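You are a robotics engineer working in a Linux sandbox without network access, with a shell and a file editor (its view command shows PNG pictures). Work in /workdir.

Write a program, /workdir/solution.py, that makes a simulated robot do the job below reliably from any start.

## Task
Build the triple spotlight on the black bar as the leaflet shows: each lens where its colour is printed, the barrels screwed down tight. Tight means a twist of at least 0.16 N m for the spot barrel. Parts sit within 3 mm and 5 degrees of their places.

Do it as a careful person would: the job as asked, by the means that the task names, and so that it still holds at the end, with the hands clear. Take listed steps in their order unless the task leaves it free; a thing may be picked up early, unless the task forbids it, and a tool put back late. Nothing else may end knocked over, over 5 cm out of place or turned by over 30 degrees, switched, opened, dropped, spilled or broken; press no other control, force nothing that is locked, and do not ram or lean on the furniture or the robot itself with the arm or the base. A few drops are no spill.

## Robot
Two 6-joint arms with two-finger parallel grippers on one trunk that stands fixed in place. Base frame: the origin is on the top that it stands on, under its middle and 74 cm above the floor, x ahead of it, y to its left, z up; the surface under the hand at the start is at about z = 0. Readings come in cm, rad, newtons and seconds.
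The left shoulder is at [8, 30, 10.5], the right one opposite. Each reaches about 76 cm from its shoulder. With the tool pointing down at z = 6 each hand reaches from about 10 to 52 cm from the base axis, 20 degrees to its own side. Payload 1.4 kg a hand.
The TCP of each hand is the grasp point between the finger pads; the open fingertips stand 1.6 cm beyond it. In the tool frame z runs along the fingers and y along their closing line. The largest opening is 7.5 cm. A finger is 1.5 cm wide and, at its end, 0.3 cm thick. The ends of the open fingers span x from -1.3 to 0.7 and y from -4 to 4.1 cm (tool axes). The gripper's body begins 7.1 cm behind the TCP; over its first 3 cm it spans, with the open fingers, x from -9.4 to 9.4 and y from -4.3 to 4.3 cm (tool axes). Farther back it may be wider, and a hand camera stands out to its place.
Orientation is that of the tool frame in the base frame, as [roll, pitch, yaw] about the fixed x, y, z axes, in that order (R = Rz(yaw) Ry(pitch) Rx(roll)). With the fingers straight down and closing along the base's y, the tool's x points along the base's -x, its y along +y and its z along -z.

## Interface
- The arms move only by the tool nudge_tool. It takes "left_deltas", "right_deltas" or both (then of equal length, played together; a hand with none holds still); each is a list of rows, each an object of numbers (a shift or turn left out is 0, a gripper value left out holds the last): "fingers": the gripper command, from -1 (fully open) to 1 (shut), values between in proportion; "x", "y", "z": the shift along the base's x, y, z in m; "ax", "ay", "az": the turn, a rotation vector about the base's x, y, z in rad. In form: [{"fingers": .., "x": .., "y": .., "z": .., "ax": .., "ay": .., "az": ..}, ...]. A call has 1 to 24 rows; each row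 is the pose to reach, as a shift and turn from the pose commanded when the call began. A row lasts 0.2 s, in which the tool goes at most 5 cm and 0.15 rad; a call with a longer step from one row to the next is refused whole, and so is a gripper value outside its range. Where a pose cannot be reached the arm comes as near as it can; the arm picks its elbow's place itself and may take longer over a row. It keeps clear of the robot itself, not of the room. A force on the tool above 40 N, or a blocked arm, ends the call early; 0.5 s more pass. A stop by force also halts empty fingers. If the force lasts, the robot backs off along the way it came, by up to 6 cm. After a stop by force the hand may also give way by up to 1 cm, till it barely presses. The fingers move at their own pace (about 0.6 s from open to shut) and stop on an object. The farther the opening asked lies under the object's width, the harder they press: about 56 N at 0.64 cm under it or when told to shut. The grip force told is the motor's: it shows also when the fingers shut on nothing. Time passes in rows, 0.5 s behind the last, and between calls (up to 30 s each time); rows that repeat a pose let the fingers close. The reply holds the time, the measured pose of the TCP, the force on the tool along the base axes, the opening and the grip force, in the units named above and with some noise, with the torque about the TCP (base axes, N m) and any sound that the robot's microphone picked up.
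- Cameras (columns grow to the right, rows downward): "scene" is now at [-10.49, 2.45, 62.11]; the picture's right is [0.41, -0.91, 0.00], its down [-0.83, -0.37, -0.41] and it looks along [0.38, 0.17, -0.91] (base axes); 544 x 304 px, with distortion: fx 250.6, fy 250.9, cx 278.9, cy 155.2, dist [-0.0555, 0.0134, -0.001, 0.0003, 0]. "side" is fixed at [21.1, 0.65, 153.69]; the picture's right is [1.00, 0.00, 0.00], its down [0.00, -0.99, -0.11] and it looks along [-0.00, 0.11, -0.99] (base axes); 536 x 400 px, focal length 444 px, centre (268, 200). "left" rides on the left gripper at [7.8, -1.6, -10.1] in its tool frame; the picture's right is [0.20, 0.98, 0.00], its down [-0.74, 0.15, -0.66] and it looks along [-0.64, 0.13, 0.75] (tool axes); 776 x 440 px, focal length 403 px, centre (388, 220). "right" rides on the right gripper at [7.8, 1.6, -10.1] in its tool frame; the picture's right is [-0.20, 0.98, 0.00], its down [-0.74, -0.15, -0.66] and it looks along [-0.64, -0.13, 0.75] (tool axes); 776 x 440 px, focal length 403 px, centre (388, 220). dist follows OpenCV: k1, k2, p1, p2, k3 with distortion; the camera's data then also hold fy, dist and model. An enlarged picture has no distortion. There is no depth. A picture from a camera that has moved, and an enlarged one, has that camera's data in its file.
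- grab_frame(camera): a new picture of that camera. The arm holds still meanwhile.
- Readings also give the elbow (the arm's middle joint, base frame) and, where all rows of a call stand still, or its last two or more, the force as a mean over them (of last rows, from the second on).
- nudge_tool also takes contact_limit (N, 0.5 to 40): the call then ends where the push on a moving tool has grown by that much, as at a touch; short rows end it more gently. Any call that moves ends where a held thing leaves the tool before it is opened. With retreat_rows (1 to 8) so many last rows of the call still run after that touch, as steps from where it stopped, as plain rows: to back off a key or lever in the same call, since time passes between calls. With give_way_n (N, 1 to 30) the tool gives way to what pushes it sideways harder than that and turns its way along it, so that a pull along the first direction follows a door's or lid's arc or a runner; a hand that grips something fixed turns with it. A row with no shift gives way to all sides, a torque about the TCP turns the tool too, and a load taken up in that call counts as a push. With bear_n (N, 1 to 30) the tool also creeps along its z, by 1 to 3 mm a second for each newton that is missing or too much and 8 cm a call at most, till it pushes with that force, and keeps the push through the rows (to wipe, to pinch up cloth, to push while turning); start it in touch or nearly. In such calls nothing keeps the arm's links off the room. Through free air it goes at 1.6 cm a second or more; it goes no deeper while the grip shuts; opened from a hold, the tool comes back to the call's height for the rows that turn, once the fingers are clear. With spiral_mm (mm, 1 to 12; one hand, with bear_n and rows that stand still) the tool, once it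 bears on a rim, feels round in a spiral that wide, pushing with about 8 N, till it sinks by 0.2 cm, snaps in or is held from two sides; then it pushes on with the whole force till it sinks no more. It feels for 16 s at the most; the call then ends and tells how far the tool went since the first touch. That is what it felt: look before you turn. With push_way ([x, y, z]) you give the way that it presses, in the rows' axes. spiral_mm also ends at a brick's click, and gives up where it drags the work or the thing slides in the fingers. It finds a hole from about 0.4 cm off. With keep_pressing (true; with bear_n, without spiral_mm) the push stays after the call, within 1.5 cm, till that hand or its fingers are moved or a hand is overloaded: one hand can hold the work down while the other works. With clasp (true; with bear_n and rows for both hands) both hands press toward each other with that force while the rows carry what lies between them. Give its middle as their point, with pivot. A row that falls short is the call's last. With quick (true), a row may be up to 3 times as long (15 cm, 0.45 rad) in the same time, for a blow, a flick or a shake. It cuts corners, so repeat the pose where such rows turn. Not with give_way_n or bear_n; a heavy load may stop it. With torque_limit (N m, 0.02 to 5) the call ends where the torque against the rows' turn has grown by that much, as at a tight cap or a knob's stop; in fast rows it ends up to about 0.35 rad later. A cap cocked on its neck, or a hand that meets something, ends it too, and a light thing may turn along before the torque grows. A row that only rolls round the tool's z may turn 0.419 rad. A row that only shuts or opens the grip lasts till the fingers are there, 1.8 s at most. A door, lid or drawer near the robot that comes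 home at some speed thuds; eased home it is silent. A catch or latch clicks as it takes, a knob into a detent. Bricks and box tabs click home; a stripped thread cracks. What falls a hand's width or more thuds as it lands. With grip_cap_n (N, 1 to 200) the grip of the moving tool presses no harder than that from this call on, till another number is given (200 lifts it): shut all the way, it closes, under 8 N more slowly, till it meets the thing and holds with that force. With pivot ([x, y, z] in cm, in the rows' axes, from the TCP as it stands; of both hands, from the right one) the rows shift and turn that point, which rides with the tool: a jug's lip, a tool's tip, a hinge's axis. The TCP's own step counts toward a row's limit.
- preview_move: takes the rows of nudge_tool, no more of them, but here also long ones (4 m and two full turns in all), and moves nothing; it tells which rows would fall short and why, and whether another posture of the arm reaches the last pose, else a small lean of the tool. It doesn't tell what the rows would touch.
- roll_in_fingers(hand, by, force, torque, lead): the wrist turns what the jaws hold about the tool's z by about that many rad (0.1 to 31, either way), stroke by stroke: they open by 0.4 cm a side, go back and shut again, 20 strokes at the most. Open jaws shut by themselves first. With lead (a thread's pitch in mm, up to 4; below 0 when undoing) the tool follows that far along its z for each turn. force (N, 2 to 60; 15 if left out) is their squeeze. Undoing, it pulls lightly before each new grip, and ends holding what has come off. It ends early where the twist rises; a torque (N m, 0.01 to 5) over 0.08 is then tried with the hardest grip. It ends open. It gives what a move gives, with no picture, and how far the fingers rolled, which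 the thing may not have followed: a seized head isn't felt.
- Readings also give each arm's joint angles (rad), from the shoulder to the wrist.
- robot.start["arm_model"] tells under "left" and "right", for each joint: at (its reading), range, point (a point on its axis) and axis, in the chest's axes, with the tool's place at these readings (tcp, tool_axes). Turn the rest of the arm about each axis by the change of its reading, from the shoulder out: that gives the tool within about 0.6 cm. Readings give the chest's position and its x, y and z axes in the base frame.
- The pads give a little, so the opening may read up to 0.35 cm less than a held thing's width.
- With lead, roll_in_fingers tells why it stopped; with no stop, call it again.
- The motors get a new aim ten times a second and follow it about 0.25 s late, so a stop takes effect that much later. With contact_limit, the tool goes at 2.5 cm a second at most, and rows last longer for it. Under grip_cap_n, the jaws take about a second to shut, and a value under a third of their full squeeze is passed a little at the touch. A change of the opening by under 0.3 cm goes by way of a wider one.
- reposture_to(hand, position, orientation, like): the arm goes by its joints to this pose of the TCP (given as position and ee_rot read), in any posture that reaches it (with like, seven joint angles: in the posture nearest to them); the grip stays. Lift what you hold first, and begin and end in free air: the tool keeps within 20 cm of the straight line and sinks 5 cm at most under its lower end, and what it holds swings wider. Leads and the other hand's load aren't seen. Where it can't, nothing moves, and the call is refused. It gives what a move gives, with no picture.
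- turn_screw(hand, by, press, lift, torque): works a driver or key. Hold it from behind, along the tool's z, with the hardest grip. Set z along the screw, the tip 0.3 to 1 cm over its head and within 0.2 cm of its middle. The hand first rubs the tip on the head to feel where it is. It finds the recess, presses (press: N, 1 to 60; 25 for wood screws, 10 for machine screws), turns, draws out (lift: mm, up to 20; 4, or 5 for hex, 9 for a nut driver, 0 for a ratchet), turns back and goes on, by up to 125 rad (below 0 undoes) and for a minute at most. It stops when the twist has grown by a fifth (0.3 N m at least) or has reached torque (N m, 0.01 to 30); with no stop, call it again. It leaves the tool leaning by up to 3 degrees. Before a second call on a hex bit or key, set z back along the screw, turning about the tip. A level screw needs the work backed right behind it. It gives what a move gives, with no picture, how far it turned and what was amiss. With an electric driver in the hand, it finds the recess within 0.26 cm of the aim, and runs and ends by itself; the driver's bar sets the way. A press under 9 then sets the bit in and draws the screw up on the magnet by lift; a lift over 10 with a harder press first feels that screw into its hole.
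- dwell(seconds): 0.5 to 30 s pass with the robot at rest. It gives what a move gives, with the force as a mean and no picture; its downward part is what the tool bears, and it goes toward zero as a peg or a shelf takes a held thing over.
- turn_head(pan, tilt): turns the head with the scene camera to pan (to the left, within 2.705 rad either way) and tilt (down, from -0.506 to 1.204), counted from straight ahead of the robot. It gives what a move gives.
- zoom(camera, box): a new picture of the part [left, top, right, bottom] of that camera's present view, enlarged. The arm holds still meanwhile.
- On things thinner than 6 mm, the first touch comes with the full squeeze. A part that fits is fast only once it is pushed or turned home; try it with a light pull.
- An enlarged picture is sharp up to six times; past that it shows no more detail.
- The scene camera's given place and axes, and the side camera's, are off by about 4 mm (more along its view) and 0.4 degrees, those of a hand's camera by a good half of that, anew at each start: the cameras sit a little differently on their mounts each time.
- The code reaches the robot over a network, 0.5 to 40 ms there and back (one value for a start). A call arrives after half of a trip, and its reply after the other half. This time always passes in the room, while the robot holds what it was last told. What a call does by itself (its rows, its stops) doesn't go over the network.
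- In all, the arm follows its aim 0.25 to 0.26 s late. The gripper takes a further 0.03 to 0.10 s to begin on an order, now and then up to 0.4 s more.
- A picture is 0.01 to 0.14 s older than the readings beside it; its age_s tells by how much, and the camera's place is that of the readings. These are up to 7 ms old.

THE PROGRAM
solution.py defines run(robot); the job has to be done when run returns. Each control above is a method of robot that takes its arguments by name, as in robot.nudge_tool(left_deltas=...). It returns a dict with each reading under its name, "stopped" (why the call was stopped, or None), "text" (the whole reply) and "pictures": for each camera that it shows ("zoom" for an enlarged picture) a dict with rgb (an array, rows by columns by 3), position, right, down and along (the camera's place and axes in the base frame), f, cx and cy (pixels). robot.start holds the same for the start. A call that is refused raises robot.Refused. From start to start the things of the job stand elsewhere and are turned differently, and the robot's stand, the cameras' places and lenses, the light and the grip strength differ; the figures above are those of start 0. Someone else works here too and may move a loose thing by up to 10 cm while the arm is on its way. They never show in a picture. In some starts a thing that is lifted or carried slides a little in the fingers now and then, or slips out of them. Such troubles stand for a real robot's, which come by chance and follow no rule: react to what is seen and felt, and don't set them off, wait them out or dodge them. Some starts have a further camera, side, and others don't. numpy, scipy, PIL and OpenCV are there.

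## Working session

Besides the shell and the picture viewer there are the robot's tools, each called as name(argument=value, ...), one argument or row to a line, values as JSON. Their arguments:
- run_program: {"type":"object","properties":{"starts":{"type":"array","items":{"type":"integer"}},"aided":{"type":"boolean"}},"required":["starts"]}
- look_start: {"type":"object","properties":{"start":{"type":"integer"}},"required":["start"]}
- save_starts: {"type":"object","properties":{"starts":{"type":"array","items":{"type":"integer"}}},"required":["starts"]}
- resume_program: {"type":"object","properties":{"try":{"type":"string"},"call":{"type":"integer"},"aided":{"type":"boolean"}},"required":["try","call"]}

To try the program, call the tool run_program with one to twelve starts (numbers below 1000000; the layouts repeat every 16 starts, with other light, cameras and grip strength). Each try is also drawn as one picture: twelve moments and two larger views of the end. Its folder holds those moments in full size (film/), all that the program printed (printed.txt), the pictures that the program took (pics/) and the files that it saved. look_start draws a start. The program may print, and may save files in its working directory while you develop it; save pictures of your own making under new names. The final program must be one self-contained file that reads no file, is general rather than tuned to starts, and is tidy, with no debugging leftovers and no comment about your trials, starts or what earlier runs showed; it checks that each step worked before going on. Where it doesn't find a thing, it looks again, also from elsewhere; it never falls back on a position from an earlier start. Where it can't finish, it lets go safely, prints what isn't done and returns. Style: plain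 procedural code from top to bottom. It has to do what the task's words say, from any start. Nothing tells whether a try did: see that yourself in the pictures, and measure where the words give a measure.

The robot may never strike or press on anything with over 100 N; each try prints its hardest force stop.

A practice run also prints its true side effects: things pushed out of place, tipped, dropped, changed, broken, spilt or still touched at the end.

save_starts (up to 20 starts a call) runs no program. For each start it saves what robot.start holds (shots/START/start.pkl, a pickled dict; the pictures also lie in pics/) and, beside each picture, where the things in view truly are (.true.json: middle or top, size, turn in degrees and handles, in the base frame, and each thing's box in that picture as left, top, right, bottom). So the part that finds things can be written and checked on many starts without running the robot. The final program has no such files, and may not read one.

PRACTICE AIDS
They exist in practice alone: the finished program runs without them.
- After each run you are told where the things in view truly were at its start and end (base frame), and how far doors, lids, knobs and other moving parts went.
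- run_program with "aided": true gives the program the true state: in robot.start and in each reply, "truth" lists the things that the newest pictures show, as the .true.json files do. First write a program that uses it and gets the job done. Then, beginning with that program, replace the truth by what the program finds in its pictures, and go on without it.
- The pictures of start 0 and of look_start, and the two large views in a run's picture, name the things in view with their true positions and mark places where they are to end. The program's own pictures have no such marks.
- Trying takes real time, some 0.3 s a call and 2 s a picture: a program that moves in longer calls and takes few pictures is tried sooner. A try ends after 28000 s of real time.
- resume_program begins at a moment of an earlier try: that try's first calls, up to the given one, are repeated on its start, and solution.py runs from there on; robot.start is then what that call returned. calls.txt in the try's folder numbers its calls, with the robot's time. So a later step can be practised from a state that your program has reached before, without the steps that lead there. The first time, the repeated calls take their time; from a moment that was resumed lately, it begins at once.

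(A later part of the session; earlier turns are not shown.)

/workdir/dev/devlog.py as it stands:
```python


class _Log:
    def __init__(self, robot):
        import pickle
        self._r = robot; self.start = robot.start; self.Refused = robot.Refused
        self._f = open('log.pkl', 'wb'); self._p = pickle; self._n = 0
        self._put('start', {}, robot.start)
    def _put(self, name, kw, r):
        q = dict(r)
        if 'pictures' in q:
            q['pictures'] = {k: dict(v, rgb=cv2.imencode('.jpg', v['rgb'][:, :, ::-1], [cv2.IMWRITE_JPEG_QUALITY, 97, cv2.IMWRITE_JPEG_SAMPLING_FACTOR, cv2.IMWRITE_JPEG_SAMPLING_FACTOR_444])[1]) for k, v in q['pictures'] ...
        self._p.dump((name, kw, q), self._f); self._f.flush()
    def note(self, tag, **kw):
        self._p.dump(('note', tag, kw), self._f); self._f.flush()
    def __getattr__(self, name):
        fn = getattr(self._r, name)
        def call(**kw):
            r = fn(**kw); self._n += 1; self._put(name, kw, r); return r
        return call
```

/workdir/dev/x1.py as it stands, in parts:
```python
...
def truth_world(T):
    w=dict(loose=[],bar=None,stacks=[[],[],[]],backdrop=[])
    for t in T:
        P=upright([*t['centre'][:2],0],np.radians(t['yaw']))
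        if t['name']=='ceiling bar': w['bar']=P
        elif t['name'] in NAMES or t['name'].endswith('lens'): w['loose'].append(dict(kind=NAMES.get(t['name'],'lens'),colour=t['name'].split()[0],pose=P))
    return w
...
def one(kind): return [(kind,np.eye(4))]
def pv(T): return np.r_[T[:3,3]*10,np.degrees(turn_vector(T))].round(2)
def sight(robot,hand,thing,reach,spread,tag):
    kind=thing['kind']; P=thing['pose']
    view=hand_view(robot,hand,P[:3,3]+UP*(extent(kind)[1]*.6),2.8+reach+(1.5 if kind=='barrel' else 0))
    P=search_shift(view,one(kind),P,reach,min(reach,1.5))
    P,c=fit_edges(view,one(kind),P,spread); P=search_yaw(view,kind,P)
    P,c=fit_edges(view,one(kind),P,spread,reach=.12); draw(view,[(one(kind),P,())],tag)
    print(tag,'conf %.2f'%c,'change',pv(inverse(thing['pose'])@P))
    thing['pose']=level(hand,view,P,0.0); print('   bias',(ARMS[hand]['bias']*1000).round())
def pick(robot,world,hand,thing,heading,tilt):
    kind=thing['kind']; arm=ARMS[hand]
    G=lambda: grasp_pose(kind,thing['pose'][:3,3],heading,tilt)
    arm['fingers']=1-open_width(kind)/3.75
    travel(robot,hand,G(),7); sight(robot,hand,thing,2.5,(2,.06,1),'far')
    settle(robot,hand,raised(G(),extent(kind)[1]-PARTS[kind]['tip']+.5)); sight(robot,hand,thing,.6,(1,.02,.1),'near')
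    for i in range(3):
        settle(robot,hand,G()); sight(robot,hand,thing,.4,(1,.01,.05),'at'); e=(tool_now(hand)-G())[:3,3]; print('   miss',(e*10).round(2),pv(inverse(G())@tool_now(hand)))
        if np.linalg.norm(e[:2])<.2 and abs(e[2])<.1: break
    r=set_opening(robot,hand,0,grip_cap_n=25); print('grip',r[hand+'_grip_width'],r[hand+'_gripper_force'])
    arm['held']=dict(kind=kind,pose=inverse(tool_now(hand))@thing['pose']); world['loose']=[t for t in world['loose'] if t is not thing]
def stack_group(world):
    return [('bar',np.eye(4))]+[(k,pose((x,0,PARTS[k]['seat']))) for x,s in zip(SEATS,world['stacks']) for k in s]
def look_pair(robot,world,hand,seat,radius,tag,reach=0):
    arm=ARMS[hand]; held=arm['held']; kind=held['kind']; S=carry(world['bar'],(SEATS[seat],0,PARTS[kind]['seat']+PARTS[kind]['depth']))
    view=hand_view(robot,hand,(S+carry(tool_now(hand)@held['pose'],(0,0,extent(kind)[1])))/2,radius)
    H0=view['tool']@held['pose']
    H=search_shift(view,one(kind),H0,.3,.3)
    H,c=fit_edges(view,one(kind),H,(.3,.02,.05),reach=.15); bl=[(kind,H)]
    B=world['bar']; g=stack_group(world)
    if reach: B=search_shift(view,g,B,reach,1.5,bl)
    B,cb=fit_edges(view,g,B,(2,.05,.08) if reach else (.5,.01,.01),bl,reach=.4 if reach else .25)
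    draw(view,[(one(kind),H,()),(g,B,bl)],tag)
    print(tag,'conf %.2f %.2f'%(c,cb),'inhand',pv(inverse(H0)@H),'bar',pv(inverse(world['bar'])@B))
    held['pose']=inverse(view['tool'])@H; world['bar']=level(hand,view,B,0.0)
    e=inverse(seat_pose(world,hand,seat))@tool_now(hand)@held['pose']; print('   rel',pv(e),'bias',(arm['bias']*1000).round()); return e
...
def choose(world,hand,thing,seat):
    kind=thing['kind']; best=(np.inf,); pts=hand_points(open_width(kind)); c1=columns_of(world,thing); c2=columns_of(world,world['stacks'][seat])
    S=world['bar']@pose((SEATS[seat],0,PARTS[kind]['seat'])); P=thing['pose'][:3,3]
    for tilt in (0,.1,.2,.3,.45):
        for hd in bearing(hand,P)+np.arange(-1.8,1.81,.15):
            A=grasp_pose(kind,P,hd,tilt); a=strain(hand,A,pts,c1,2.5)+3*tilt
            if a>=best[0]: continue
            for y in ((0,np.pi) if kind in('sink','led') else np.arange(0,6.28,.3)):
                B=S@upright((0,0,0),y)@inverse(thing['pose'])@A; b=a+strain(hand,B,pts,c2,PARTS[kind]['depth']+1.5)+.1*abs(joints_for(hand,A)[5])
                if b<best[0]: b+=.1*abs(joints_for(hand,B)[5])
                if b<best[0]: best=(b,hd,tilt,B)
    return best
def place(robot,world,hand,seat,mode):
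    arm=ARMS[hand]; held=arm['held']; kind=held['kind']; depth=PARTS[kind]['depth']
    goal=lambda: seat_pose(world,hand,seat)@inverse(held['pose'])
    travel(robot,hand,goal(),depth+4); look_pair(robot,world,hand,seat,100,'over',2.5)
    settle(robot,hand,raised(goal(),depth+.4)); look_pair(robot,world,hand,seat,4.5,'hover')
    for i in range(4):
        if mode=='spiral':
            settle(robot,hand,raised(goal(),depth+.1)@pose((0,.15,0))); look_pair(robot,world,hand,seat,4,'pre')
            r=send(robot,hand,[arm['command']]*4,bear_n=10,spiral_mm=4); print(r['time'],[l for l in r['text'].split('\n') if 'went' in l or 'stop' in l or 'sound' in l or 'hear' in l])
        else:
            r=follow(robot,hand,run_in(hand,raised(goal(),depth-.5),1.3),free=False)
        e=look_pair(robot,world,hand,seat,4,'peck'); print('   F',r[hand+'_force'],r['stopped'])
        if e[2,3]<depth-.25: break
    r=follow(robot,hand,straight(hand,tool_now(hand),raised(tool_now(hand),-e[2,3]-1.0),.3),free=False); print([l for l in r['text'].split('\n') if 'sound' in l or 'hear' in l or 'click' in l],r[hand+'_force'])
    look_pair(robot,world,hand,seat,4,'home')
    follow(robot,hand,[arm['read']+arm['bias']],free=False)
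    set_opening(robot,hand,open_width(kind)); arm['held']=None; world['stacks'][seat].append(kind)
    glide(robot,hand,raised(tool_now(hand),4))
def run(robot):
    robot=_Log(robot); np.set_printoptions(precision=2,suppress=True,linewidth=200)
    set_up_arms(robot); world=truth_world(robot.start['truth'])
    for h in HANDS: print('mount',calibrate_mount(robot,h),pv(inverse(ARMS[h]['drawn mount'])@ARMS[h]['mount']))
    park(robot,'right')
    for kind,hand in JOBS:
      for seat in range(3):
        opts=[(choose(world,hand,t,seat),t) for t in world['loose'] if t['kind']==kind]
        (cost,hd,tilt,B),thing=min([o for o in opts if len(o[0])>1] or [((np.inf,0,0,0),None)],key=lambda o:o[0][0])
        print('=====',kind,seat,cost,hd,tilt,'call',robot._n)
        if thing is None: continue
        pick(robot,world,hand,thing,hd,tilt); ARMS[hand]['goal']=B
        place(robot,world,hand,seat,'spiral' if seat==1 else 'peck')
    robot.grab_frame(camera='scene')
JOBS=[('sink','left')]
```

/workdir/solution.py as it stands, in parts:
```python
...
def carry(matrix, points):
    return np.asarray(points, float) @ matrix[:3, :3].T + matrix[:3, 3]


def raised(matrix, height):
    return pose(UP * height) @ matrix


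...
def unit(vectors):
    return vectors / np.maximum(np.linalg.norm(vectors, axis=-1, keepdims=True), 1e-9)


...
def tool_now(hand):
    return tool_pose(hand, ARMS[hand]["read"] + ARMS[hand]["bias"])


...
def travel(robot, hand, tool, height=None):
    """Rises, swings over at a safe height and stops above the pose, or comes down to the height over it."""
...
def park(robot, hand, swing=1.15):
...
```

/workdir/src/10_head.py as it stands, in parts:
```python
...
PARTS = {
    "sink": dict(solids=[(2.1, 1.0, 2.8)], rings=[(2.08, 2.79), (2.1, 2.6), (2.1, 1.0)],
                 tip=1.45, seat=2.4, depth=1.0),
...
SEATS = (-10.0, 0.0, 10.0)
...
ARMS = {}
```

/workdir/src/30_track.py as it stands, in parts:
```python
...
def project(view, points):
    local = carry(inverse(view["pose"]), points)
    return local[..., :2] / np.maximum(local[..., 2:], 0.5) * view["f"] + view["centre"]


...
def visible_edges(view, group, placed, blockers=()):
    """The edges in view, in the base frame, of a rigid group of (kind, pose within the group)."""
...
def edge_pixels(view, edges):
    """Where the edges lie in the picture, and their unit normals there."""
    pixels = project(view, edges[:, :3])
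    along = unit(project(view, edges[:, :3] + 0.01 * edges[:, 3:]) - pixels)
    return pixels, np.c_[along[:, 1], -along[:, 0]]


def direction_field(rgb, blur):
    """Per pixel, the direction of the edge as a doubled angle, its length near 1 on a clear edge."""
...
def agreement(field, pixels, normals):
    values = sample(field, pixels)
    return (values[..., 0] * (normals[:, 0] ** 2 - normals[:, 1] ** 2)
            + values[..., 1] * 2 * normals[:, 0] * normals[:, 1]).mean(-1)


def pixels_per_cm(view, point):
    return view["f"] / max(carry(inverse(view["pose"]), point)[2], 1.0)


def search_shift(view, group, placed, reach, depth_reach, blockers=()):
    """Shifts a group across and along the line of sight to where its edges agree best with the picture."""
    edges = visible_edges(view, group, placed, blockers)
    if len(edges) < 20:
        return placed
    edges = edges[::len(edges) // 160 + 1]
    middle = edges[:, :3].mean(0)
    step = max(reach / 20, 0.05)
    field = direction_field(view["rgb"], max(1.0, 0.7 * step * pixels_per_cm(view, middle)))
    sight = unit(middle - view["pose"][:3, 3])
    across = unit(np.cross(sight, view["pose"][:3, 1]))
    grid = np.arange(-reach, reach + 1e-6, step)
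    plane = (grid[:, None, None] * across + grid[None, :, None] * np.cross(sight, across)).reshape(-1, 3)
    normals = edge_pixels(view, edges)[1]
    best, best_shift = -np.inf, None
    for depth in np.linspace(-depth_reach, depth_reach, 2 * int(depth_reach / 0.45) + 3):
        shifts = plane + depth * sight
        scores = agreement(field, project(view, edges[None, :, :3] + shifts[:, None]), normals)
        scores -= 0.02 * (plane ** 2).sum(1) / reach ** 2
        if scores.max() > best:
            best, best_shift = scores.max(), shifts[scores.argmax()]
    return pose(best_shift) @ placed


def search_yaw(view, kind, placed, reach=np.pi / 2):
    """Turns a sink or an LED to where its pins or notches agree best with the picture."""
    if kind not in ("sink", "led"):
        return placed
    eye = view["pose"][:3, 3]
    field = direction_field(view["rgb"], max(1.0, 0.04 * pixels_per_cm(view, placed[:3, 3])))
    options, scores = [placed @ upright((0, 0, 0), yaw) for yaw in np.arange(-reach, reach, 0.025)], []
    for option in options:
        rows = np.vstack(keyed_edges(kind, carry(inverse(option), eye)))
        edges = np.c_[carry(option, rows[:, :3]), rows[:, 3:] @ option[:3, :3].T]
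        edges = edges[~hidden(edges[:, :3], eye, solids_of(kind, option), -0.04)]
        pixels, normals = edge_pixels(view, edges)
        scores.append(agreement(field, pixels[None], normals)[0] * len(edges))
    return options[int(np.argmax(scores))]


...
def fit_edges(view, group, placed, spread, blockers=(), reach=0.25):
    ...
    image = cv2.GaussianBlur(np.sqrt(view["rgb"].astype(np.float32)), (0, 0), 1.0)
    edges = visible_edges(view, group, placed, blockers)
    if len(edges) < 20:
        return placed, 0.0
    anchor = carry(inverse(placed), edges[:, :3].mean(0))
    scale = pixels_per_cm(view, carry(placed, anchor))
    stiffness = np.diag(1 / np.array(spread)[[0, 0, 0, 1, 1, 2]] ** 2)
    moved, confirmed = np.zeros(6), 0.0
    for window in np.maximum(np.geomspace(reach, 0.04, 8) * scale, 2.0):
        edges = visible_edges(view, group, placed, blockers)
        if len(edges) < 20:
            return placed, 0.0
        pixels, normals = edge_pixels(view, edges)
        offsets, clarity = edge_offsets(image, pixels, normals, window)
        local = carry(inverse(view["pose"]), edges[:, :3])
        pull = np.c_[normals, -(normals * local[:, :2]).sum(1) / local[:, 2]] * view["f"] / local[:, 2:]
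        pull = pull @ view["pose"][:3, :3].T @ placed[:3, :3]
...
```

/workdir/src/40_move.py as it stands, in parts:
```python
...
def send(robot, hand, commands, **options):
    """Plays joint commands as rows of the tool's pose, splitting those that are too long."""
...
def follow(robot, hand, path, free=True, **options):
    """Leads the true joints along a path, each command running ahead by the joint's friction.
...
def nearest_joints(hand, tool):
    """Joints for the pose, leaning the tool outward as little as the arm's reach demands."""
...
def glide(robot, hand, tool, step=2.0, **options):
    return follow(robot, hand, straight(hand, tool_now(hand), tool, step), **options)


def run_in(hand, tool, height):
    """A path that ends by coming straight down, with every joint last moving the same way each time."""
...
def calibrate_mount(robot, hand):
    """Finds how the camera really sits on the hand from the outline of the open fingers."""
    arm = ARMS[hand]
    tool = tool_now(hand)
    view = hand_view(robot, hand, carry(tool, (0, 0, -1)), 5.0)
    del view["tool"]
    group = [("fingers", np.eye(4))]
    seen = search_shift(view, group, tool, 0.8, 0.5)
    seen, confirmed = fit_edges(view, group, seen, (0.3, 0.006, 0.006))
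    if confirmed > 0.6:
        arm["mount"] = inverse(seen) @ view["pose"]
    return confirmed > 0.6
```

View /workdir/pics/a.png

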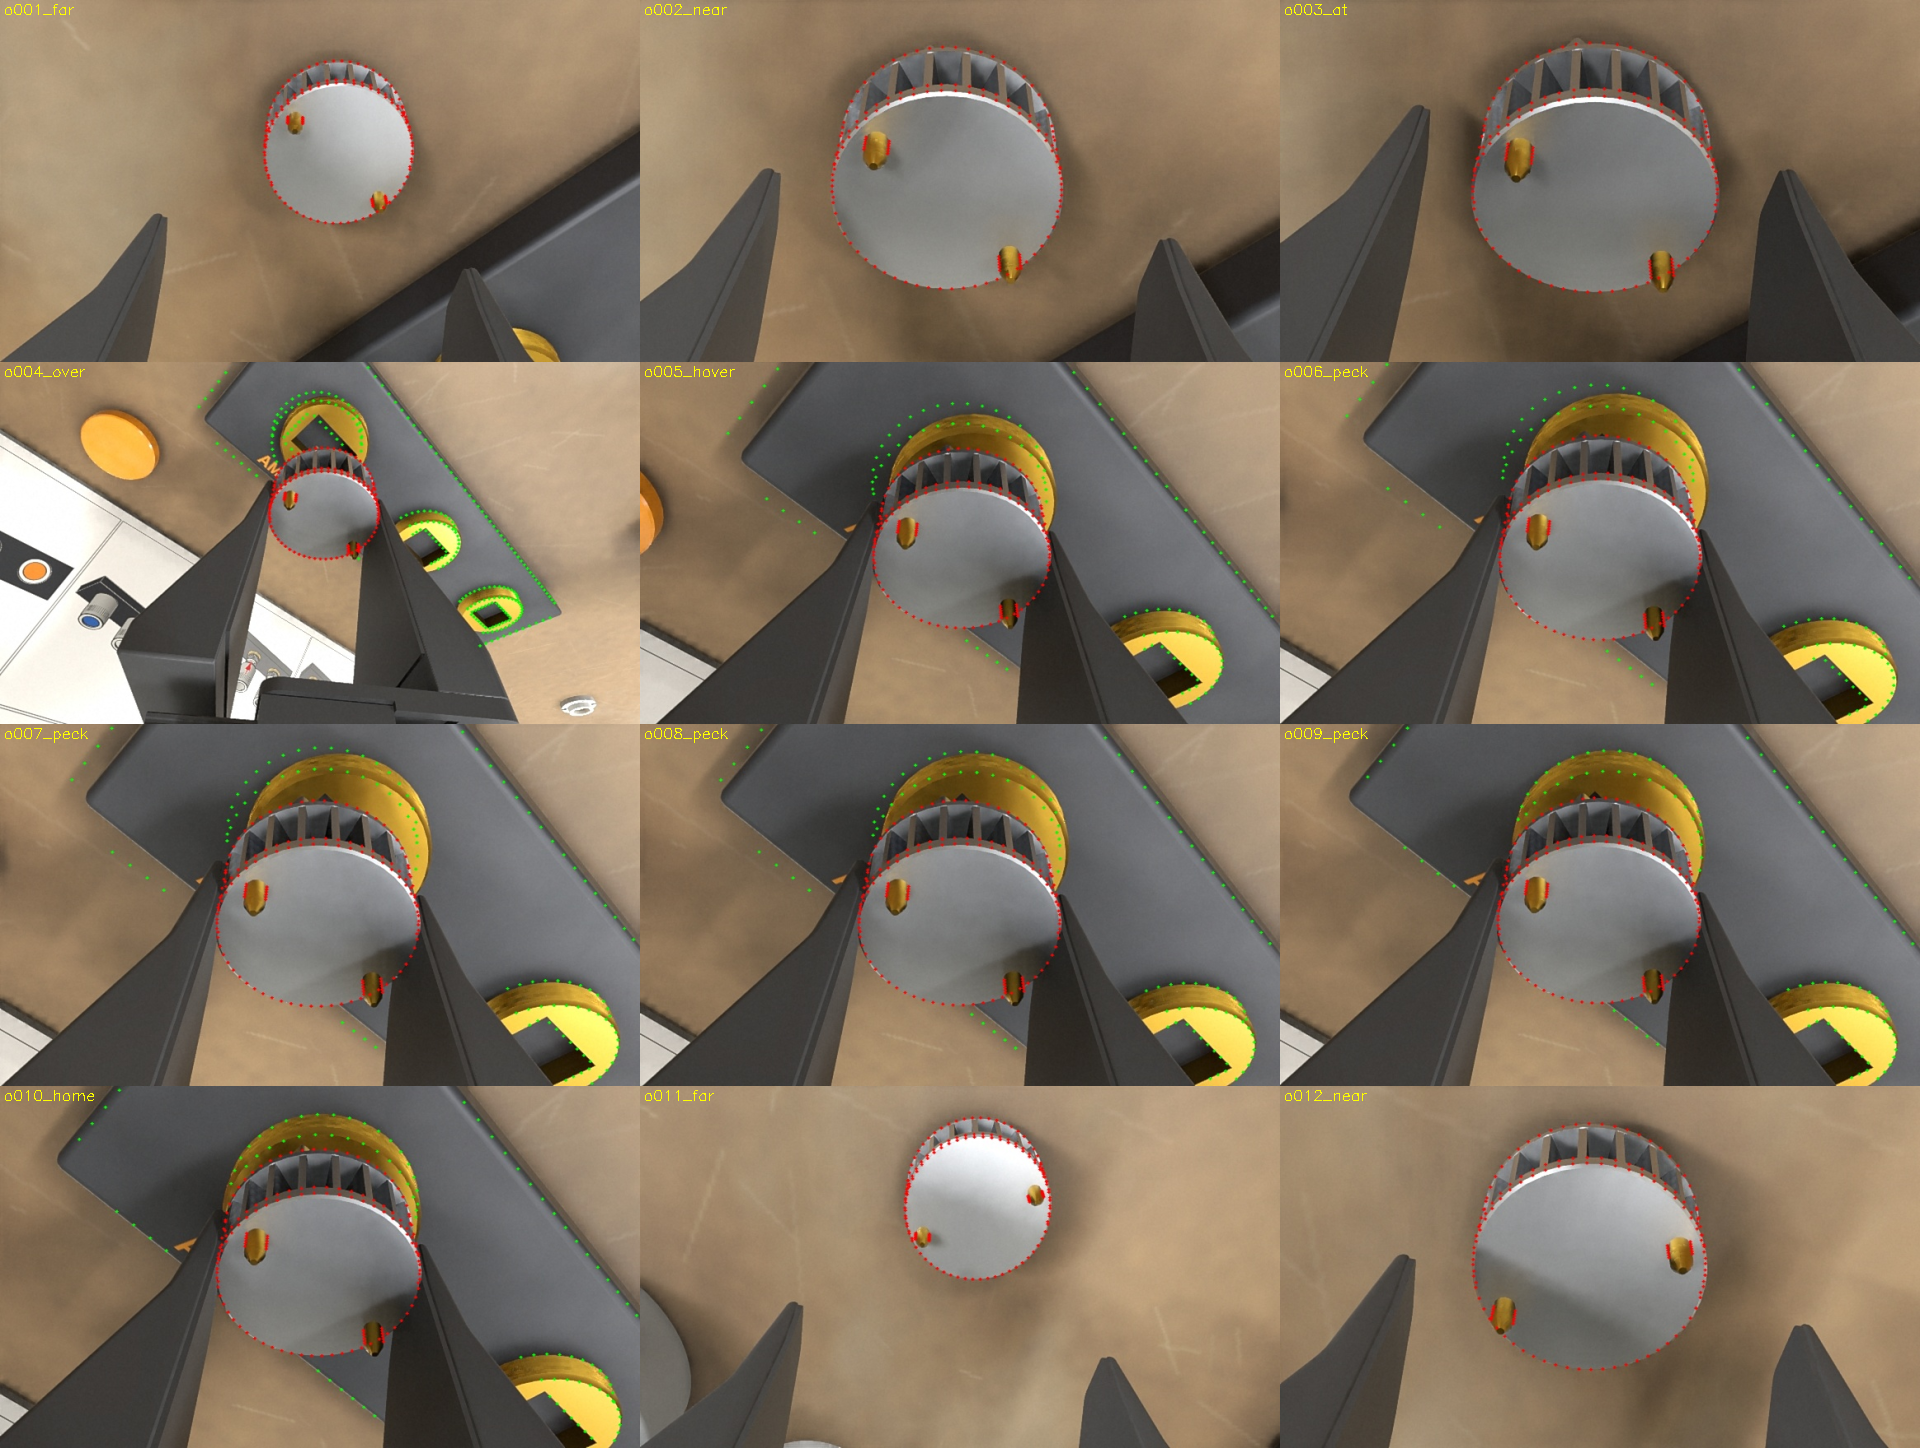

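```bash
cd /workdir && python3 - <<'E'
import re
s=open('src/30_track.py').read()
a=s.index('def search_shift'); b=s.index('def search_yaw')
s=s[:a]+'''def best_move(view, edges, moves, step):
    """Of many small rigid moves, the one after which the edges agree best with the picture."""
    edges = edges[::len(edges) // 160 + 1]
    field = direction_field(view["rgb"], max(1.0, 0.7 * step * pixels_per_cm(view, edges[:, :3].mean(0))))
    normals = edge_pixels(view, edges)[1]
    scores = []
    for some in np.array_split(moves, len(moves) // 2000 + 1):
        points = edges[:, :3] @ some[:, :3, :3].transpose(0, 2, 1) + some[:, None, :3, 3]
        scores.append(agreement(field, project(view, points), normals))
    return moves[np.concatenate(scores).argmax()]


def search_shift(view, edges, reach, depth_reach):
    """The best shift across and along the line of sight."""
    if len(edges) < 20:
        return np.eye(4)
    sight = unit(edges[:, :3].mean(0) - view["pose"][:3, 3])
    across = unit(np.cross(sight, view["pose"][:3, 1]))
    step = max(reach / 20, 0.05)
    grid = np.arange(-reach, reach + 1e-6, step)
    depths = np.linspace(-depth_reach, depth_reach, 2 * int(depth_reach / 0.45) + 3)
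    shifts = np.stack(np.meshgrid(grid, grid, depths), -1).reshape(-1, 3)
    moves = np.tile(np.eye(4), (len(shifts), 1, 1))
    moves[:, :3, 3] = shifts @ np.array([across, np.cross(sight, across), sight])
    return best_move(view, edges, moves, step)


def search_turn(view, edges, centre, reach):
    """The best turn about a point."""
    if len(edges) < 20:
        return np.eye(4)
    grid = np.linspace(-reach, reach, 15)
    moves = np.tile(np.eye(4), (len(grid) ** 3, 1, 1))
    moves[:, :3, :3] = Rotation.from_rotvec(np.stack(np.meshgrid(grid, grid, grid), -1).reshape(-1, 3)).as_matrix()
    moves[:, :3, 3] = centre - moves[:, :3, :3] @ centre
    return best_move(view, edges, moves, 1.5 * reach)


'''+s[b:]
s=s.replace("for window in np.maximum(np.geomspace(reach, 0.04, 8) * scale, 2.0):","for window in np.maximum(np.r_[reach, reach, np.geomspace(reach, 0.04, 8)] * scale, 2.0):")
open('src/30_track.py','w').write(s)
s=open('src/40_move.py').read()
s=s.replace("seen = search_shift(view, group, tool, 0.8, 0.5)","seen = search_shift(view, visible_edges(view, group, tool), 0.8, 0.9) @ tool")
open('src/40_move.py','w').write(s)
s=open('src/10_head.py').read()
s=s.replace("rings=[(2.08, 2.79), (2.1, 2.6), (2.1, 1.0)]","rings=[(2.04, 2.8), (2.1, 2.74), (2.1, 2.6), (2.1, 1.0)]")
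open('src/10_head.py','w').write(s)
s=open('dev/x1.py').read()
s=s.replace("P=search_shift(view,one(kind),P,reach,min(reach,1.5))","P=search_shift(view,visible_edges(view,one(kind),P),reach,min(reach,1.5))@P")
s=s.replace("H=search_shift(view,one(kind),H0,.3,.3)","H=search_shift(view,visible_edges(view,one(kind),H0),.3,.3)@H0")
s=s.replace("    if reach: B=search_shift(view,g,B,reach,1.5,bl)\n","""    if reach:
        E=visible_edges(view,g,B,bl); B=search_shift(view,E[np.linalg.norm(E[:,:2]-S[:2],axis=1)<5.5],reach,1.8)@B
        B=search_turn(view,visible_edges(view,g,B,bl),carry(B,(SEATS[seat],0,S[2]-1)),.09)@B
""")
s=s.replace("    travel(robot,hand,G(),7); sight(","""    travel(robot,hand,G(),7)
    for t in truth_world(robot.grab_frame(camera=hand)['truth'])['loose']+truth_world(robot.grab_frame(camera='scene')['truth'])['loose']:
        if t['kind']==kind and min(np.linalg.norm((t['pose']-o['pose'])[:2,3]) for o in world['loose'])>2 and np.linalg.norm((t['pose']-thing['pose'])[:2,3])<11 and np.linalg.norm((t['pose']-world['bar'])[:2,3])>11:
            print('MOVED',pv(t['pose']),pv(thing['pose'])); thing['pose']=t['pose']; return False
    sight(""")
s=s.replace("world['loose']=[t for t in world['loose'] if t is not thing]\n","world['loose']=[t for t in world['loose'] if t is not thing]; return True\n")
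a=s.index("    for i in range(4):\n        if mode"); b=s.index("        e=look_pair(robot,world,hand,seat,4,'peck')")
s=s[:a]+'''    for i in range(3):
        if mode=='spiral' or i:
            settle(robot,hand,raised(goal(),depth+.15)); look_pair(robot,world,hand,seat,4,'pre')
            r=send(robot,hand,[arm['command']]*4,bear_n=10,spiral_mm=3); print(r['time'],[l for l in r['text'].split('\\n') if 'went' in l or 'stop' in l or 'sound' in l or 'hear' in l])
            if not r['stopped']: arm['command']=nearest_joints(hand,raised(tool_now(hand),-1.2))-arm['bias']
        else:
            r=follow(robot,hand,run_in(hand,raised(goal(),depth-.6),1.4),free=False)
'''+s[b:]
s=s.replace("        if e[2,3]<depth-.25: break\n","        if e[2,3]<depth-.25: break\n        glide(robot,hand,raised(tool_now(hand),1.5),.5)\n")
a=s.index("    for kind,hand in JOBS:")
s=s[:a]+'''    for kind,hand in JOBS:
      park(robot,'left' if hand=='right' else 'right')
      for seat in range(3):
        while True:
          opts=[(choose(world,hand,t,seat),t) for t in world['loose'] if t['kind']==kind]
          (cost,hd,tilt,B),thing=min([o for o in opts if len(o[0])>1] or [((np.inf,0,0,0),None)],key=lambda o:o[0][0])
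          print('=====',kind,seat,cost,hd,tilt,'call',robot._n)
          if thing is None or pick(robot,world,hand,thing,hd,tilt): break
        if thing is None: continue
        ARMS[hand]['goal']=B
        place(robot,world,hand,seat,'spiral' if seat==1 else 'peck')
    park(robot,hand); robot.grab_frame(camera='scene')
JOBS=[('sink','left'),('led','left'),('cup','left'),('lens','right')]
_settle=settle
def settle(robot,hand,tool,height=.8):
    r=_settle(robot,hand,tool,height); print('      settle miss',((ARMS[hand]['read']+ARMS[hand]['bias']-nearest_joints(hand,tool))*1000).round(),((tool_now(hand)-tool)[:3,3]*10).round(1)); return r
'''
s=s.replace("    park(robot,'right')\n","").replace("for tilt in (0,.1,.2,.3,.45):","for tilt in (0,.1,.2,.3,.45,.6):")
open('dev/x1.py','w').write(s)
E
cat src/*.py dev/devlog.py dev/x1.py > solution.py; python3 -c "import solution"
```

```text
(no output)
```

run_program(
  starts=[9],
  aided=true,
)

```text
start 9: the program crashed; ended at 380 s after 196 calls; force stops 0; side effects: sp leaflet is still touched; picture: runs/012_start9/film.png
truly, at the start (base frame, cm): ceiling bar middle [33.2, 6.1, 1.7], turned 90.0 degrees; heat sink middle [13.3, 10.8, 1.8], turned -142.0 degrees; led module middle [42.4, 35.0, 0.6], turned -67.0 degrees; reflector cup middle [19.3, 19.5, 1.2], turned 18.0 degrees; amber lens middle [43.7, -11.9, 0.6], turned -137.0 degrees; heat sink middle [19.4, 52.1, 1.8], turned 160.0 degrees; led module middle [34.3, 46.4, 0.6], turned 169.0 degrees; reflector cup middle [19.3, 33.3, 1.2], turned -142.0 degrees; white lens middle [39.3, -46.7, 0.6], turned -99.0 degrees; heat sink middle [22.4, 7.5, 1.8], turned 4.0 degrees; led module middle [51.2, 41.2, 0.6], turned -107.0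 degrees; reflector cup middle [63.0, 32.1, 1.2], turned 144.0 degrees; blue lens middle [20.9, -16.8, 0.6], turned 111.0 degrees; spot barrel middle [10.6, -4.4, 3.5], turned 28.0 degrees; spot barrel middle [44.6, -36.3, 3.5], turned -141.0 degrees; spot barrel middle [20.6, -41.0, 3.5], turned -60.0 degrees
truly, at the end (base frame, cm): ceiling bar middle [33.2, 6.1, 1.7], turned 90.0 degrees; heat sink middle [33.2, 6.0, 4.2], turned -90.0 degrees; led module middle [33.4, -3.9, 5.8], turned 90.0 degrees; reflector cup middle [33.5, -3.8, 7.1], turned -30.0 degrees; amber lens middle [43.7, -11.9, 0.6], turned -137.0 degrees; heat sink middle [33.2, 16.1, 4.2], turned 90.0 degrees; led module middle [33.2, 6.1, 5.8], turned 90.0 degrees; reflector cup middle [33.1, 6.1, 7.1], turned -64.0 degrees; white lens middle [39.3, -46.7, 0.6], turned -99.0 degrees; heat sink middle [33.3, -4.0, 4.2], turned 90.0 degrees; led module middle [33.2, 16.1, 5.8], turned 90.0 degrees; reflector cup middle [63.0, 32.1, 1.2], turned 144.0 degrees; blue lens middle [20.9, -16.8, 0.6], turned 111.0 degrees; spot barrel middle [10.6, -4.4, 3.5], turned 28.0 degrees; spot barrel middle [44.6, -36.3, 3.5], turned -141.0 degrees; spot barrel middle [20.6, -41.0, 3.5], turned -60.0 degrees
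.14  0.01] bar [ 3.61  7.4  11.61 -0.32  0.2  -1.14]
   rel [ 8.3   2.26 37.01 -0.56 -0.03 -0.04] bias [ 23. -46.  72. -43.   6.  24.]
      settle miss [  2.  11. -12.   3. -13.   3.] [ 3.7  1.2 -1.1]
hover conf 0.86 0.67 inhand [ 0.03 -0.36  0.35 -0.32  0.09  0.  ] bar [ 2.17 -0.07 -2.51  0.34 -0.09  0.75]
   rel [ 1.35  2.61 10.68  0.66  0.44  0.  ] bias [ 22. -53.  70. -41.   5.  23.]
      settle miss [ 2. -1.  3. -4. -1. -0.] [ 0.9  0.5 -0.4]
pre conf 0.90 0.67 inhand [ 0.02 -0.   -0.01 -0.02 -0.04 -0.  ] bar [-0.    0.35 -0.2   0.04 -0.03  0.03]
   rel [-0.53  0.9   6.61  0.19 -0.12  0.06] bias [ 22. -53.  70. -41.   5.  23.]
367.0 ['the left tool went since the first touch: [0.0, 0.01, 0.02]']
peck conf 0.90 0.66 inhand [-0.15  0.39  0.15  1.3   0.48 -0.  ] bar [ 0.62 -0.17 -0.7   0.09 -0.22 -0.11]
   rel [-0.88  0.    0.88  0.16 -2.47 -0.08] bias [ 24. -57.  73. -43.   7.  25.]
   F [0.8, -0.3, 11.5] None
[] [1.2, -0.4, 15.0]
home conf 0.91 0.71 inhand [-0.11  0.29 -0.13  0.52  0.22 -0.  ] bar [ 0.37 -0.38 -0.82 -0.58 -0.3   0.1 ]
   rel [-0.83  0.01  1.34 -0.39 -2.48  0.  ] bias [ 28. -51.  64. -34.  17.  29.]
===== cup 2 1.3618010411363706 0.03734449629592383 0.45 call 190
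far conf 0.63 change [ 11.16 -16.56   2.49  -0.98  -0.24   5.8 ]
   bias [ 33. -42.  54. -26.  34.  25.]
      settle miss [ -23. -103. -137.  183.   45.   -3.] [-19.8 -21.7  84.8]
near conf 0.61 change [ 1.03  1.22 -5.27 -0.12 -0.29  0.01]
Traceback (most recent call last):
  File "solution.py", line 827, in run
    if thing is None or pick(robot,world,hand,thing,hd,tilt): break
                        ~~~~^^^^^^^^^^^^^^^^^^^^^^^^^^^^^^^^
  File "solution.py", line 756, in pick
    settle(robot,hand,raised(G(),extent(kind)[1]-PARTS[kind]['tip']+.5)); sight(robot,hand,thing,.6,(1,.02,.1),'near')
                                                                          ~~~~~^^^^^^^^^^^^^^^^^^^^^^^^^^^^^^^^^^^^^^^
  File "solution.py", line 746, in sight
    thing['pose']=level(hand,view,P,0.0); print('   bias',(ARMS[hand]['bias']*1000).round())
                  ~~~~~^^^^^^^^^^^^^^^^^
  File "solution.py", line 582, in level
    raise Setback("a sighting does not fit the %s arm's readings" % hand)
<run_path>.Setback: a sighting does not fit the left arm's readings
```

```bash
cd /workdir; grep -vE "^   bias|^far|^near" runs/012_start9/printed.txt | cut -c1-170 | sed 's/the left tool went since the first touch//; s/; the commanded pose is now the measured one//; s/stopped in row . (left hand): //' | head -150
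```

```text
mount True [-0.42  0.92  2.97 -0.24 -0.16  0.11]
mount True [ 1.03 -2.   -3.23  0.15 -0.17 -0.23]
===== sink 0 0.16922587660920793 -0.940018275237038 0 call 3
      settle miss [ 5. -0. -1.  2. -2. -3.] [1.  1.  0.3]
      settle miss [ 4.  2. -1.  1.  3. -1.] [ 0.5  0.6 -0.2]
at conf 0.83 change [-0.41 -0.21  0.03 -0.06  0.2  -0.2 ]
   miss [ 1.36  0.79 -0.09] [-0.16  1.56  0.09 -0.1  -0.06 -0.28]
grip 4.09 24.6
over conf 0.79 0.93 inhand [ 1.42  0.9  -1.44 -0.93 -1.67  0.19] bar [ 3.5  -3.03  1.25  0.03 -1.   -0.87]
   rel [-0.14  5.09 48.6  -0.73 -1.24  0.87] bias [ -3. -29.  52. -51.  -3.  -3.]
      settle miss [ 1.  9.  7. -9. -3. -2.] [ 0.9  0.6 -5.7]
hover conf 0.72 0.86 inhand [-0.12 -0.23  0.07 -0.55  0.1  -0.28] bar [ 0.05 -0.34  0.05  0.18  0.3   0.27]
   rel [ 0.53 -0.11  7.9  -0.6  -0.64 -0.38] bias [ -5. -28.  51. -50.  -8.  -5.]
peck conf 0.76 0.84 inhand [-0.94  0.68  0.93  1.36  1.82  0.07] bar [-0.01  0.48 -0.38  0.22  0.1   0.01]
   rel [-1.01  0.3   8.38  0.93  1.89 -0.17] bias [ -7. -30.  52. -51. -12.  -7.]
   F [0.0, -0.3, 0.2] None
      settle miss [ 4.  2.  0. 10. 11.  2.] [-1.8  1.7 -0.3]
pre conf 0.78 0.89 inhand [-0.02  0.2   0.13  0.3  -0.05 -0.01] bar [ 0.08 -0.4   0.27 -0.02 -0.01 -0.01]
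   rel [ 2.21  2.75 11.21  1.21 -0.19  0.16] bias [ -6. -29.  53. -52. -12.  -6.]
36.5 [': [0.19, -0.18, -0.99]', 'it sank and bears again, or is held from two sides; the commanded p
peck conf 0.76 0.88 inhand [ 0.01 -0.14 -0.09 -0.23  0.03  0.02] bar [-0.01  0.98  0.22  0.09 -0.   -0.04]
   rel [-0.3   0.35  1.21  0.29  0.91  0.19] bias [ -7. -31.  56. -55. -13.  -7.]
   F [-0.2, -0.5, 2.6] it sank and bears again, or is held from two sides
[] [2.5, -2.5, 10.7]
home conf 0.75 0.84 inhand [ 0.06 -0.07  0.06 -0.23 -0.17 -0.01] bar [ 0.1  -0.25 -0.86  0.   -0.12  0.01]
   rel [-0.55  0.33  1.66  0.53  1.81  0.42] bias [ -6. -33.  55. -53. -12.  -6.]
===== sink 1 0.06735105862621818 -1.506492025973991 0 call 29
      settle miss [ 6.  7. -0. -4.  2. -3.] [ 0.9 -0.2 -1.4]
      settle miss [-3. -3.  1. -3. -2. -3.] [-0.2 -0.9  0.3]
at conf 0.83 change [ 0.43  0.06  0.22 -0.01 -0.12  0.26]
   miss [ 0.85 -0.78  0.21] [-0.83  0.79 -0.21 -0.35 -0.23 -0.04]
grip 4.09 23.7
over conf 0.85 0.88 inhand [-0.74  0.07 -0.69 -0.07  0.06 -0.38] bar [ 1.16  1.26  0.45  0.18 -0.69  0.  ]
   rel [ 0.65 -0.24 51.46  0.92 -0.66 -0.7 ] bias [ -4. -26.  45. -40.  -5.  -4.]
      settle miss [ 4. -2.  3. -5.  5.  2.] [ 0.8  0.1 -0. ]
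hover conf 0.77 0.74 inhand [-0.01 -0.24  0.39 -0.06 -0.15  0.33] bar [ 0.01  0.42 -1.38  0.1   0.55 -0.13]
   rel [ 0.13  2.08 16.14  0.22 -0.03  0.65] bias [ -8. -21.  34. -29. -14.  -7.]
      settle miss [ 1.  2. -4.  3.  1.  3.] [0.3 0.3 0.3]
pre conf 0.77 0.72 inhand [ 0.02 -0.02  0.01 -0.03 -0.05 -0.06] bar [-0.29  0.04 -0.47 -0.06  0.15 -0.1 ]
   rel [-0.39  1.09 12.45 -0.02  0.06  0.01] bias [ -8. -19.  29. -23. -15.  -8.]
86.9 [': [-0.01, 0.0, -0.01]']
peck conf 0.77 0.76 inhand [ 0.01  0.11 -0.06  0.09  0.1  -0.18] bar [-1.99  1.89  0.05  0.51 -0.22 -0.55]
   rel [-0.09 -0.33  1.01  0.35 -0.77  0.45] bias [ -9. -28.  42. -36. -18.  -9.]
   F [2.3, -1.6, 12.9] None
[] [2.6, -2.7, 15.9]
home conf 0.77 0.75 inhand [-0.01  0.08 -0.07  0.05  0.06  0.06] bar [ 1.05 -0.91 -0.17  0.17  0.08  0.1 ]
   rel [-0.1  -0.23  0.86  0.5  -0.68  0.56] bias [-10. -30.  43. -38. -21. -10.]
===== sink 2 0.05466071818439962 0.8760025172030856 0 call 51
      settle miss [ -3. -11.   6.  -2.  17.   3.] [ 2.6 -2.5  1.4]
      settle miss [-3.  3. -2.  4.  1. -4.] [ 0.7 -1.1 -0.1]
at conf 0.75 change [ 0.38 -1.15 -0.03  0.57  0.17  0.36]
   miss [ 0.68 -2.04 -0.17] [ 1.13 -1.82  0.17 -0.39 -0.33  0.01]
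      settle miss [-2.  0.  2. -2.  0.  4.] [ 0.4 -0.1 -0.4]
at conf 0.75 change [ 0.26  0.24  0.38  0.14 -0.07 -0.51]
   miss [ 0.78  0.73 -0.66] [-1.07 -0.13  0.66  0.01 -0.4   0.3 ]
grip 4.09 24.1
over conf 0.80 0.82 inhand [ 0.03  0.16 -0.13 -0.08 -0.46  0.93] bar [ 1.76  9.67 -0.53  4.29  0.49  0.36]
   rel [-2.86 -3.72 51.36 -4.38 -1.18  0.31] bias [  0. -46.  56. -47.  -7.   3.]
      settle miss [ 9. -5. -0.  2. -1.  2.] [1.3 2.8 1.6]
hover conf 0.82 0.78 inhand [ 0.01  1.3   1.1   2.33  0.17 -1.03] bar [ 0.36  1.12  0.47  0.14 -0.19  0.16]
   rel [ 2.86 -2.13 16.04  1.81  0.45 -0.73] bias [  1. -48.  62. -55.  -5.   4.]
peck conf 0.79 0.84 inhand [ 0.    0.08  0.    0.14  0.03 -0.23] bar [ 0.32  0.14 -0.16 -0.3  -0.06 -0.07]
   rel [ 0.38  0.01  7.16  0.4   0.13 -0.21] bias [  3. -44.  57. -50.  -2.   6.]
   F [-0.5, -0.8, 5.6] None
[] [0.1, -2.0, 9.8]
home conf 0.79 0.84 inhand [-0.   -0.18 -0.09 -0.15 -0.02 -0.42] bar [-0.51  0.16 -0.39 -0.29 -0.07 -0.04]
   rel [ 0.03 -0.28 -0.46  0.4   0.65 -0.36] bias [  5. -41.  52. -44.   2.   7.]
===== led 0 0.4398846823485202 0.737279926967222 0 call 74
      settle miss [ 0.  7. -5. -2.  3. -3.] [ 1.5 -0.2 -1.3]
      settle miss [ 2.  3. -3.  1.  6.  3.] [ 0.4 -0.3 -0.4]
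at conf 0.93 change [ 0.07 -0.25 -0.05 -0.01  0.02 -0.  ]
   miss [ 0.5   0.22 -0.49] [-0.52 -0.17  0.49  0.22  0.16  0.05]
grip 3.89 24.3
over conf 0.91 0.86 inhand [-0.55 -0.34  0.32 -0.34 -0.04  0.39] bar [-4.15 -7.44  0.9   0.33  1.65  0.06]
   rel [ 2.03  7.26 41.22 -1.25 -0.94  0.24] bias [ -1. -15.  38. -31. -12.   2.]
      settle miss [ -1.  15. -12.   4.   1.   2.] [ 0.2 -1.8 -3.2]
hover conf 0.86 0.73 inhand [0.   0.02 0.04 0.04 0.02 0.16] bar [-0.5   1.05 -1.35  0.36  0.31  0.15]
   rel [-2.27 -1.   10.   -0.01 -0.45 -0.08] bias [ -4. -14.  34. -27. -20.  -2.]
peck conf 0.86 0.76 inhand [-0.02  0.04 -0.05  0.06  0.07 -0.2 ] bar [-0.21  0.59 -0.68 -0.01  0.13  0.16]
   rel [-0.23 -0.45  5.65 -0.17  0.31 -0.06] bias [ -4. -12.  29. -23. -21.  -2.]
   F [-0.7, -0.5, 1.5] None
      settle miss [-1. -7.  6. -3. -0. -2.] [-0.6  0.4  1.4]
pre conf 0.83 0.71 inhand [-0.01 -0.01 -0.01  0.03  0.02  0.04] bar [ 0.38 -0.02 -0.01 -0.03  0.05  0.1 ]
   rel [-0.51  0.79 11.27 -0.04  0.18 -0.01] bias [ -4. -11.  28. -21. -21.  -2.]
187.8 [': [-0.01, 0.03, 0.05]']
peck conf 0.85 0.34 inhand [ 0.01  0.02  0.04  0.24 -0.01 -0.12] bar [0.18 1.18 1.25 1.01 0.   0.05]
   rel [-1.21  2.58 -0.25 -3.08  1.62 -0.62] bias [-10. -19.  50. -44. -36.  -7.]
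   F [0.6, -3.3, 12.2] None
[] [0.2, -0.2, 12.1]
home conf 0.86 0.72 inhand [0.   0.01 0.03 0.12 0.01 0.12] bar [-1.01  0.34 -2.13 -0.82 -0.22 -0.08]
   rel [ 0.76  0.27  1.65 -2.07  1.8  -0.36] bias [ -5. -16.  32. -24. -22.  -2.]
===== led 1 0.013366065459023113 0.675853353844662 0 call 101
      settle miss [ -5. -10.   4.  -3.   3.   1.] [ 1.2 -1.7  2.3]
      settle miss [-3. -4.  4.  1.  3.  2.] [-0.3 -1.8  0.5]
at conf 0.91 change [ 0.41 -0.21  0.04 -0.05  0.06 -0.02]
   miss [ 0.14 -0.88  0.38] [ 0.44 -0.77 -0.38  0.12  0.01  0.2 ]
grip 3.86 24.3
over conf 0.82 0.77 inhand [-0.04  0.95  0.21  0.23 -0.18  0.05] bar [ 1.13 -0.08  1.99  1.32  1.12  0.  ]
   rel [-5.3   3.1  45.33 -1.36 -1.2  -0.01] bias [  2. -40.  66. -57. -10.   3.]
      settle miss [  7.   5. -14.  11.   3.   2.] [2.  1.1 1.7]
hover conf 0.76 0.63 inhand [-0.02  0.    0.02  0.05  0.09  0.03] bar [-0.38  2.3  -0.36  0.37  0.17  0.1 ]
   rel [ 1.47 -4.51 14.5  -0.24 -0.01  0.23] bias [ -1. -43.  69. -60. -17.   0.]
      settle miss [ 4.  3.  3. -3.  1.  6.] [ 0.8  1.2 -1.8]
pre conf 0.83 0.69 inhand [-0.01 -0.03 -0.02 -0.01  0.02  0.02] bar [-0.6  -0.33 -0.76 -0.69  0.61 -0.21]
   rel [ 1.37 -1.58  8.64  0.86 -0.65  0.11] bias [ -1. -27.  44. -35. -17.   0.]
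239.9 [': [0.0, -0.03, -0.71]', 'it sank and bears again, or is held from two sides; the commanded p
peck conf 0.77 0.60 inhand [-0.08 -0.07  0.21 -1.44  1.55  0.27] bar [-0.24  0.43 -0.1   0.76  0.11 -0.62]
   rel [-0.15 -0.18  1.83  0.09  1.42  0.65] bias [ -5. -36.  56. -47. -27.  -4.]
   F [0.3, 1.1, 5.0] it sank and bears again, or is held from two sides
[] [2.6, -3.4, 13.4]
home conf 0.80 0.59 inhand [-0.01 -0.03 -0.02 -0.07  0.11 -0.1 ] bar [-0.21 -0.12 -0.83  0.02 -0.02  0.18]
   rel [ 0.28 -0.11  1.67 -0.26  1.95  0.46] bias [ -5. -37.  54. -44. -27.  -4.]
===== led 2 0.20124227049591045 1.8934687980795892 0 call 124
      settle miss [ -1.  -7. -10.   4.  -2.   0.] [1.9 0.5 5.6]
      settle miss [ 0.  2. -7.  4.  2.  2.] [0.7 0.2 0.9]
at conf 0.94 change [-0.14 -0.33  0.23  0.05  0.01  0.  ]
   miss [0.48 0.16 0.53] [-0.   -0.5  -0.53 -0.04 -0.04  0.05]
grip 3.89 24.2
over conf 0.82 0.59 inhand [-0.05  1.44  0.09  0.2  -0.26  0.04] bar [-3.28  6.18 -2.22  0.59  0.9   0.07]
   rel [ 1.78 -2.66 46.68 -0.46 -1.61 -0.29] bias [ -1. -38.  50. -39.  -8.  -1.]
      settle miss [ 0. -4. -0. -3. -1. -2.] [ 0.9 -0.3  1. ]
hover conf 0.74 0.69 inhand [ 0.   -0.01 -0.05 -0.04 -0.07  0.1 ] bar [-0.03  1.06 -0.41  0.1   0.38 -0.02]
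   rel [-0.88 -2.87 14.12 -0.72 -0.23  0.26] bias [ -4. -37.  45. -33. -15.  -4.]
peck conf 0.79 0.63 inhand [-0.02 -0.01 -0.01 -0.03  0.06 -0.05] bar [-0.02  0.46  0.05  0.27 -0.21 -0.15]
   rel [ 0.32 -0.7   2.97 -0.3   0.54  0.19] bias [ -3. -42.  53. -41. -14.  -3.]
   F [-0.3, -1.0, 1.5] None
[] [1.5, -1.5, 10.3]
home conf 0.79 0.58 inhand [-0.04 -0.05 -0.06  0.08 -0.01 -0.  ] bar [-0.24  0.07 -0.22 -0.04 -0.07 -0.  ]
   rel [ 0.57 -0.87  0.31 -0.15  0.62  0.18] bias [ -3. -42.  53. -41. -12.  -3.]
===== cup 0 0.683363652360864 0.08346693395190419 0.2 call 147
      settle miss [-1. 25. -3.  3. -3.  1.] [-0.9  1.1 -2.8]
      settle miss [ 0. -2.  3. -4.  1. -1.] [-0.  -0.2 -0.5]
at conf 0.90 change [ 0.06 -0.32 -0.31 -0.02 -0.06  0.  ]
   miss [ 0.22  0.32 -0.32] [-0.17  0.3   0.36  0.09 -0.1  -0.11]
grip 4.26 25.2
over conf 0.77 0.73 inhand [ 0.52  0.79 -0.7   0.3  -0.65 -0.01] bar [-0.58 -7.36 11.52  0.83  1.71  0.41]
   rel [-6.5  -7.47 34.46  1.46 -0.97 -0.33] bias [ -6. -39.  84. -61. -34.  -1.]
      settle miss [ 4. 21. -8.  0. -3. -4.] [ 2.5  0.2 -6.6]
hover conf 0.72 0.62 inhand [-0.53  0.04  0.36  0.09  0.36 -0.  ] bar [ 0.92 -1.07 -1.36 -0.53 -0.63  0.02]
   rel [ 1.14  1.33  4.99 -0.33  1.16  0.48] bias [ -0. -41.  77. -54. -19.   2.]
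peck conf 0.74 0.63 inhand [ 0.08  0.   -0.07 -0.01 -0.04  0.  ] bar [ 0.56  0.73  0.6   0.15 -0.22  0.25]
   rel [ 0.58  1.01  0.46  0.17 -0.24  0.2 ] bias [  0. -46.  87. -63. -19.   2.]
   F [3.3, -3.8, 2.5] None
[] [2.9, -5.3, 5.0]
home conf 0.76 0.61 inhand [ 0.05 -0.01 -0.03 -0.04 -0.04  0.  ] bar [ 0.48  0.71 -0.02 -0.11 -0.12  0.12]
   rel [ 1.05  0.95  0.04 -0.57 -1.17  0.15] bias [  1. -47.  87. -63. -16.   2.]
===== cup 1 0.19755695531465606 -0.6548445647342672 0 call 167
      settle miss [-2.  7. -1. -1. -4. -1.] [ 0.2  0.3 -0.5]
      settle miss [ 6. -8.  0.  5.  3.  8.] [-0.6  0.6  0.9]
at conf 0.94 change [-0.37  0.21  0.33 -0.03  0.07  0.  ]
```

```bash
cd /workdir && ls runs/012_start9/film runs/012_start9/*.jpg | tail -32 | tr '\n' ' '; grep -n MOVED runs/012_start9/printed.txt; tail -8 runs/012_start9/calls.txt
```

```text
runs/012_start9/o049_home.jpg runs/012_start9/o050_far.jpg runs/012_start9/o051_near.jpg runs/012_start9/o052_at.jpg runs/012_start9/o053_over.jpg runs/012_start9/o054_hover.jpg runs/012_start9/o055_peck.jpg runs/012_start9/o056_home.jpg runs/012_start9/o057_far.jpg runs/012_start9/o058_near.jpg runs/012_start9/o059_at.jpg runs/012_start9/o060_over.jpg runs/012_start9/o061_hover.jpg runs/012_start9/o062_pre.jpg runs/012_start9/o063_peck.jpg runs/012_start9/o064_home.jpg runs/012_start9/o065_far.jpg runs/012_start9/o066_near.jpg  runs/012_start9/film: 00_0s.png 01_22s.png 02_42s.png 03_62s.png 04_99s.png 05_117s.png 06_136s.png 07_188s.png 08_240s.png 09_285s.png 10_327s.png 11_380s.png 189 372.3 s nudge_tool
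190 373.9 s nudge_tool
191 378.0 s nudge_tool
192 378.1 s grab_frame
193 378.1 s grab_frame
194 378.2 s zoom
195 379.9 s nudge_tool
196 379.9 s zoom
```

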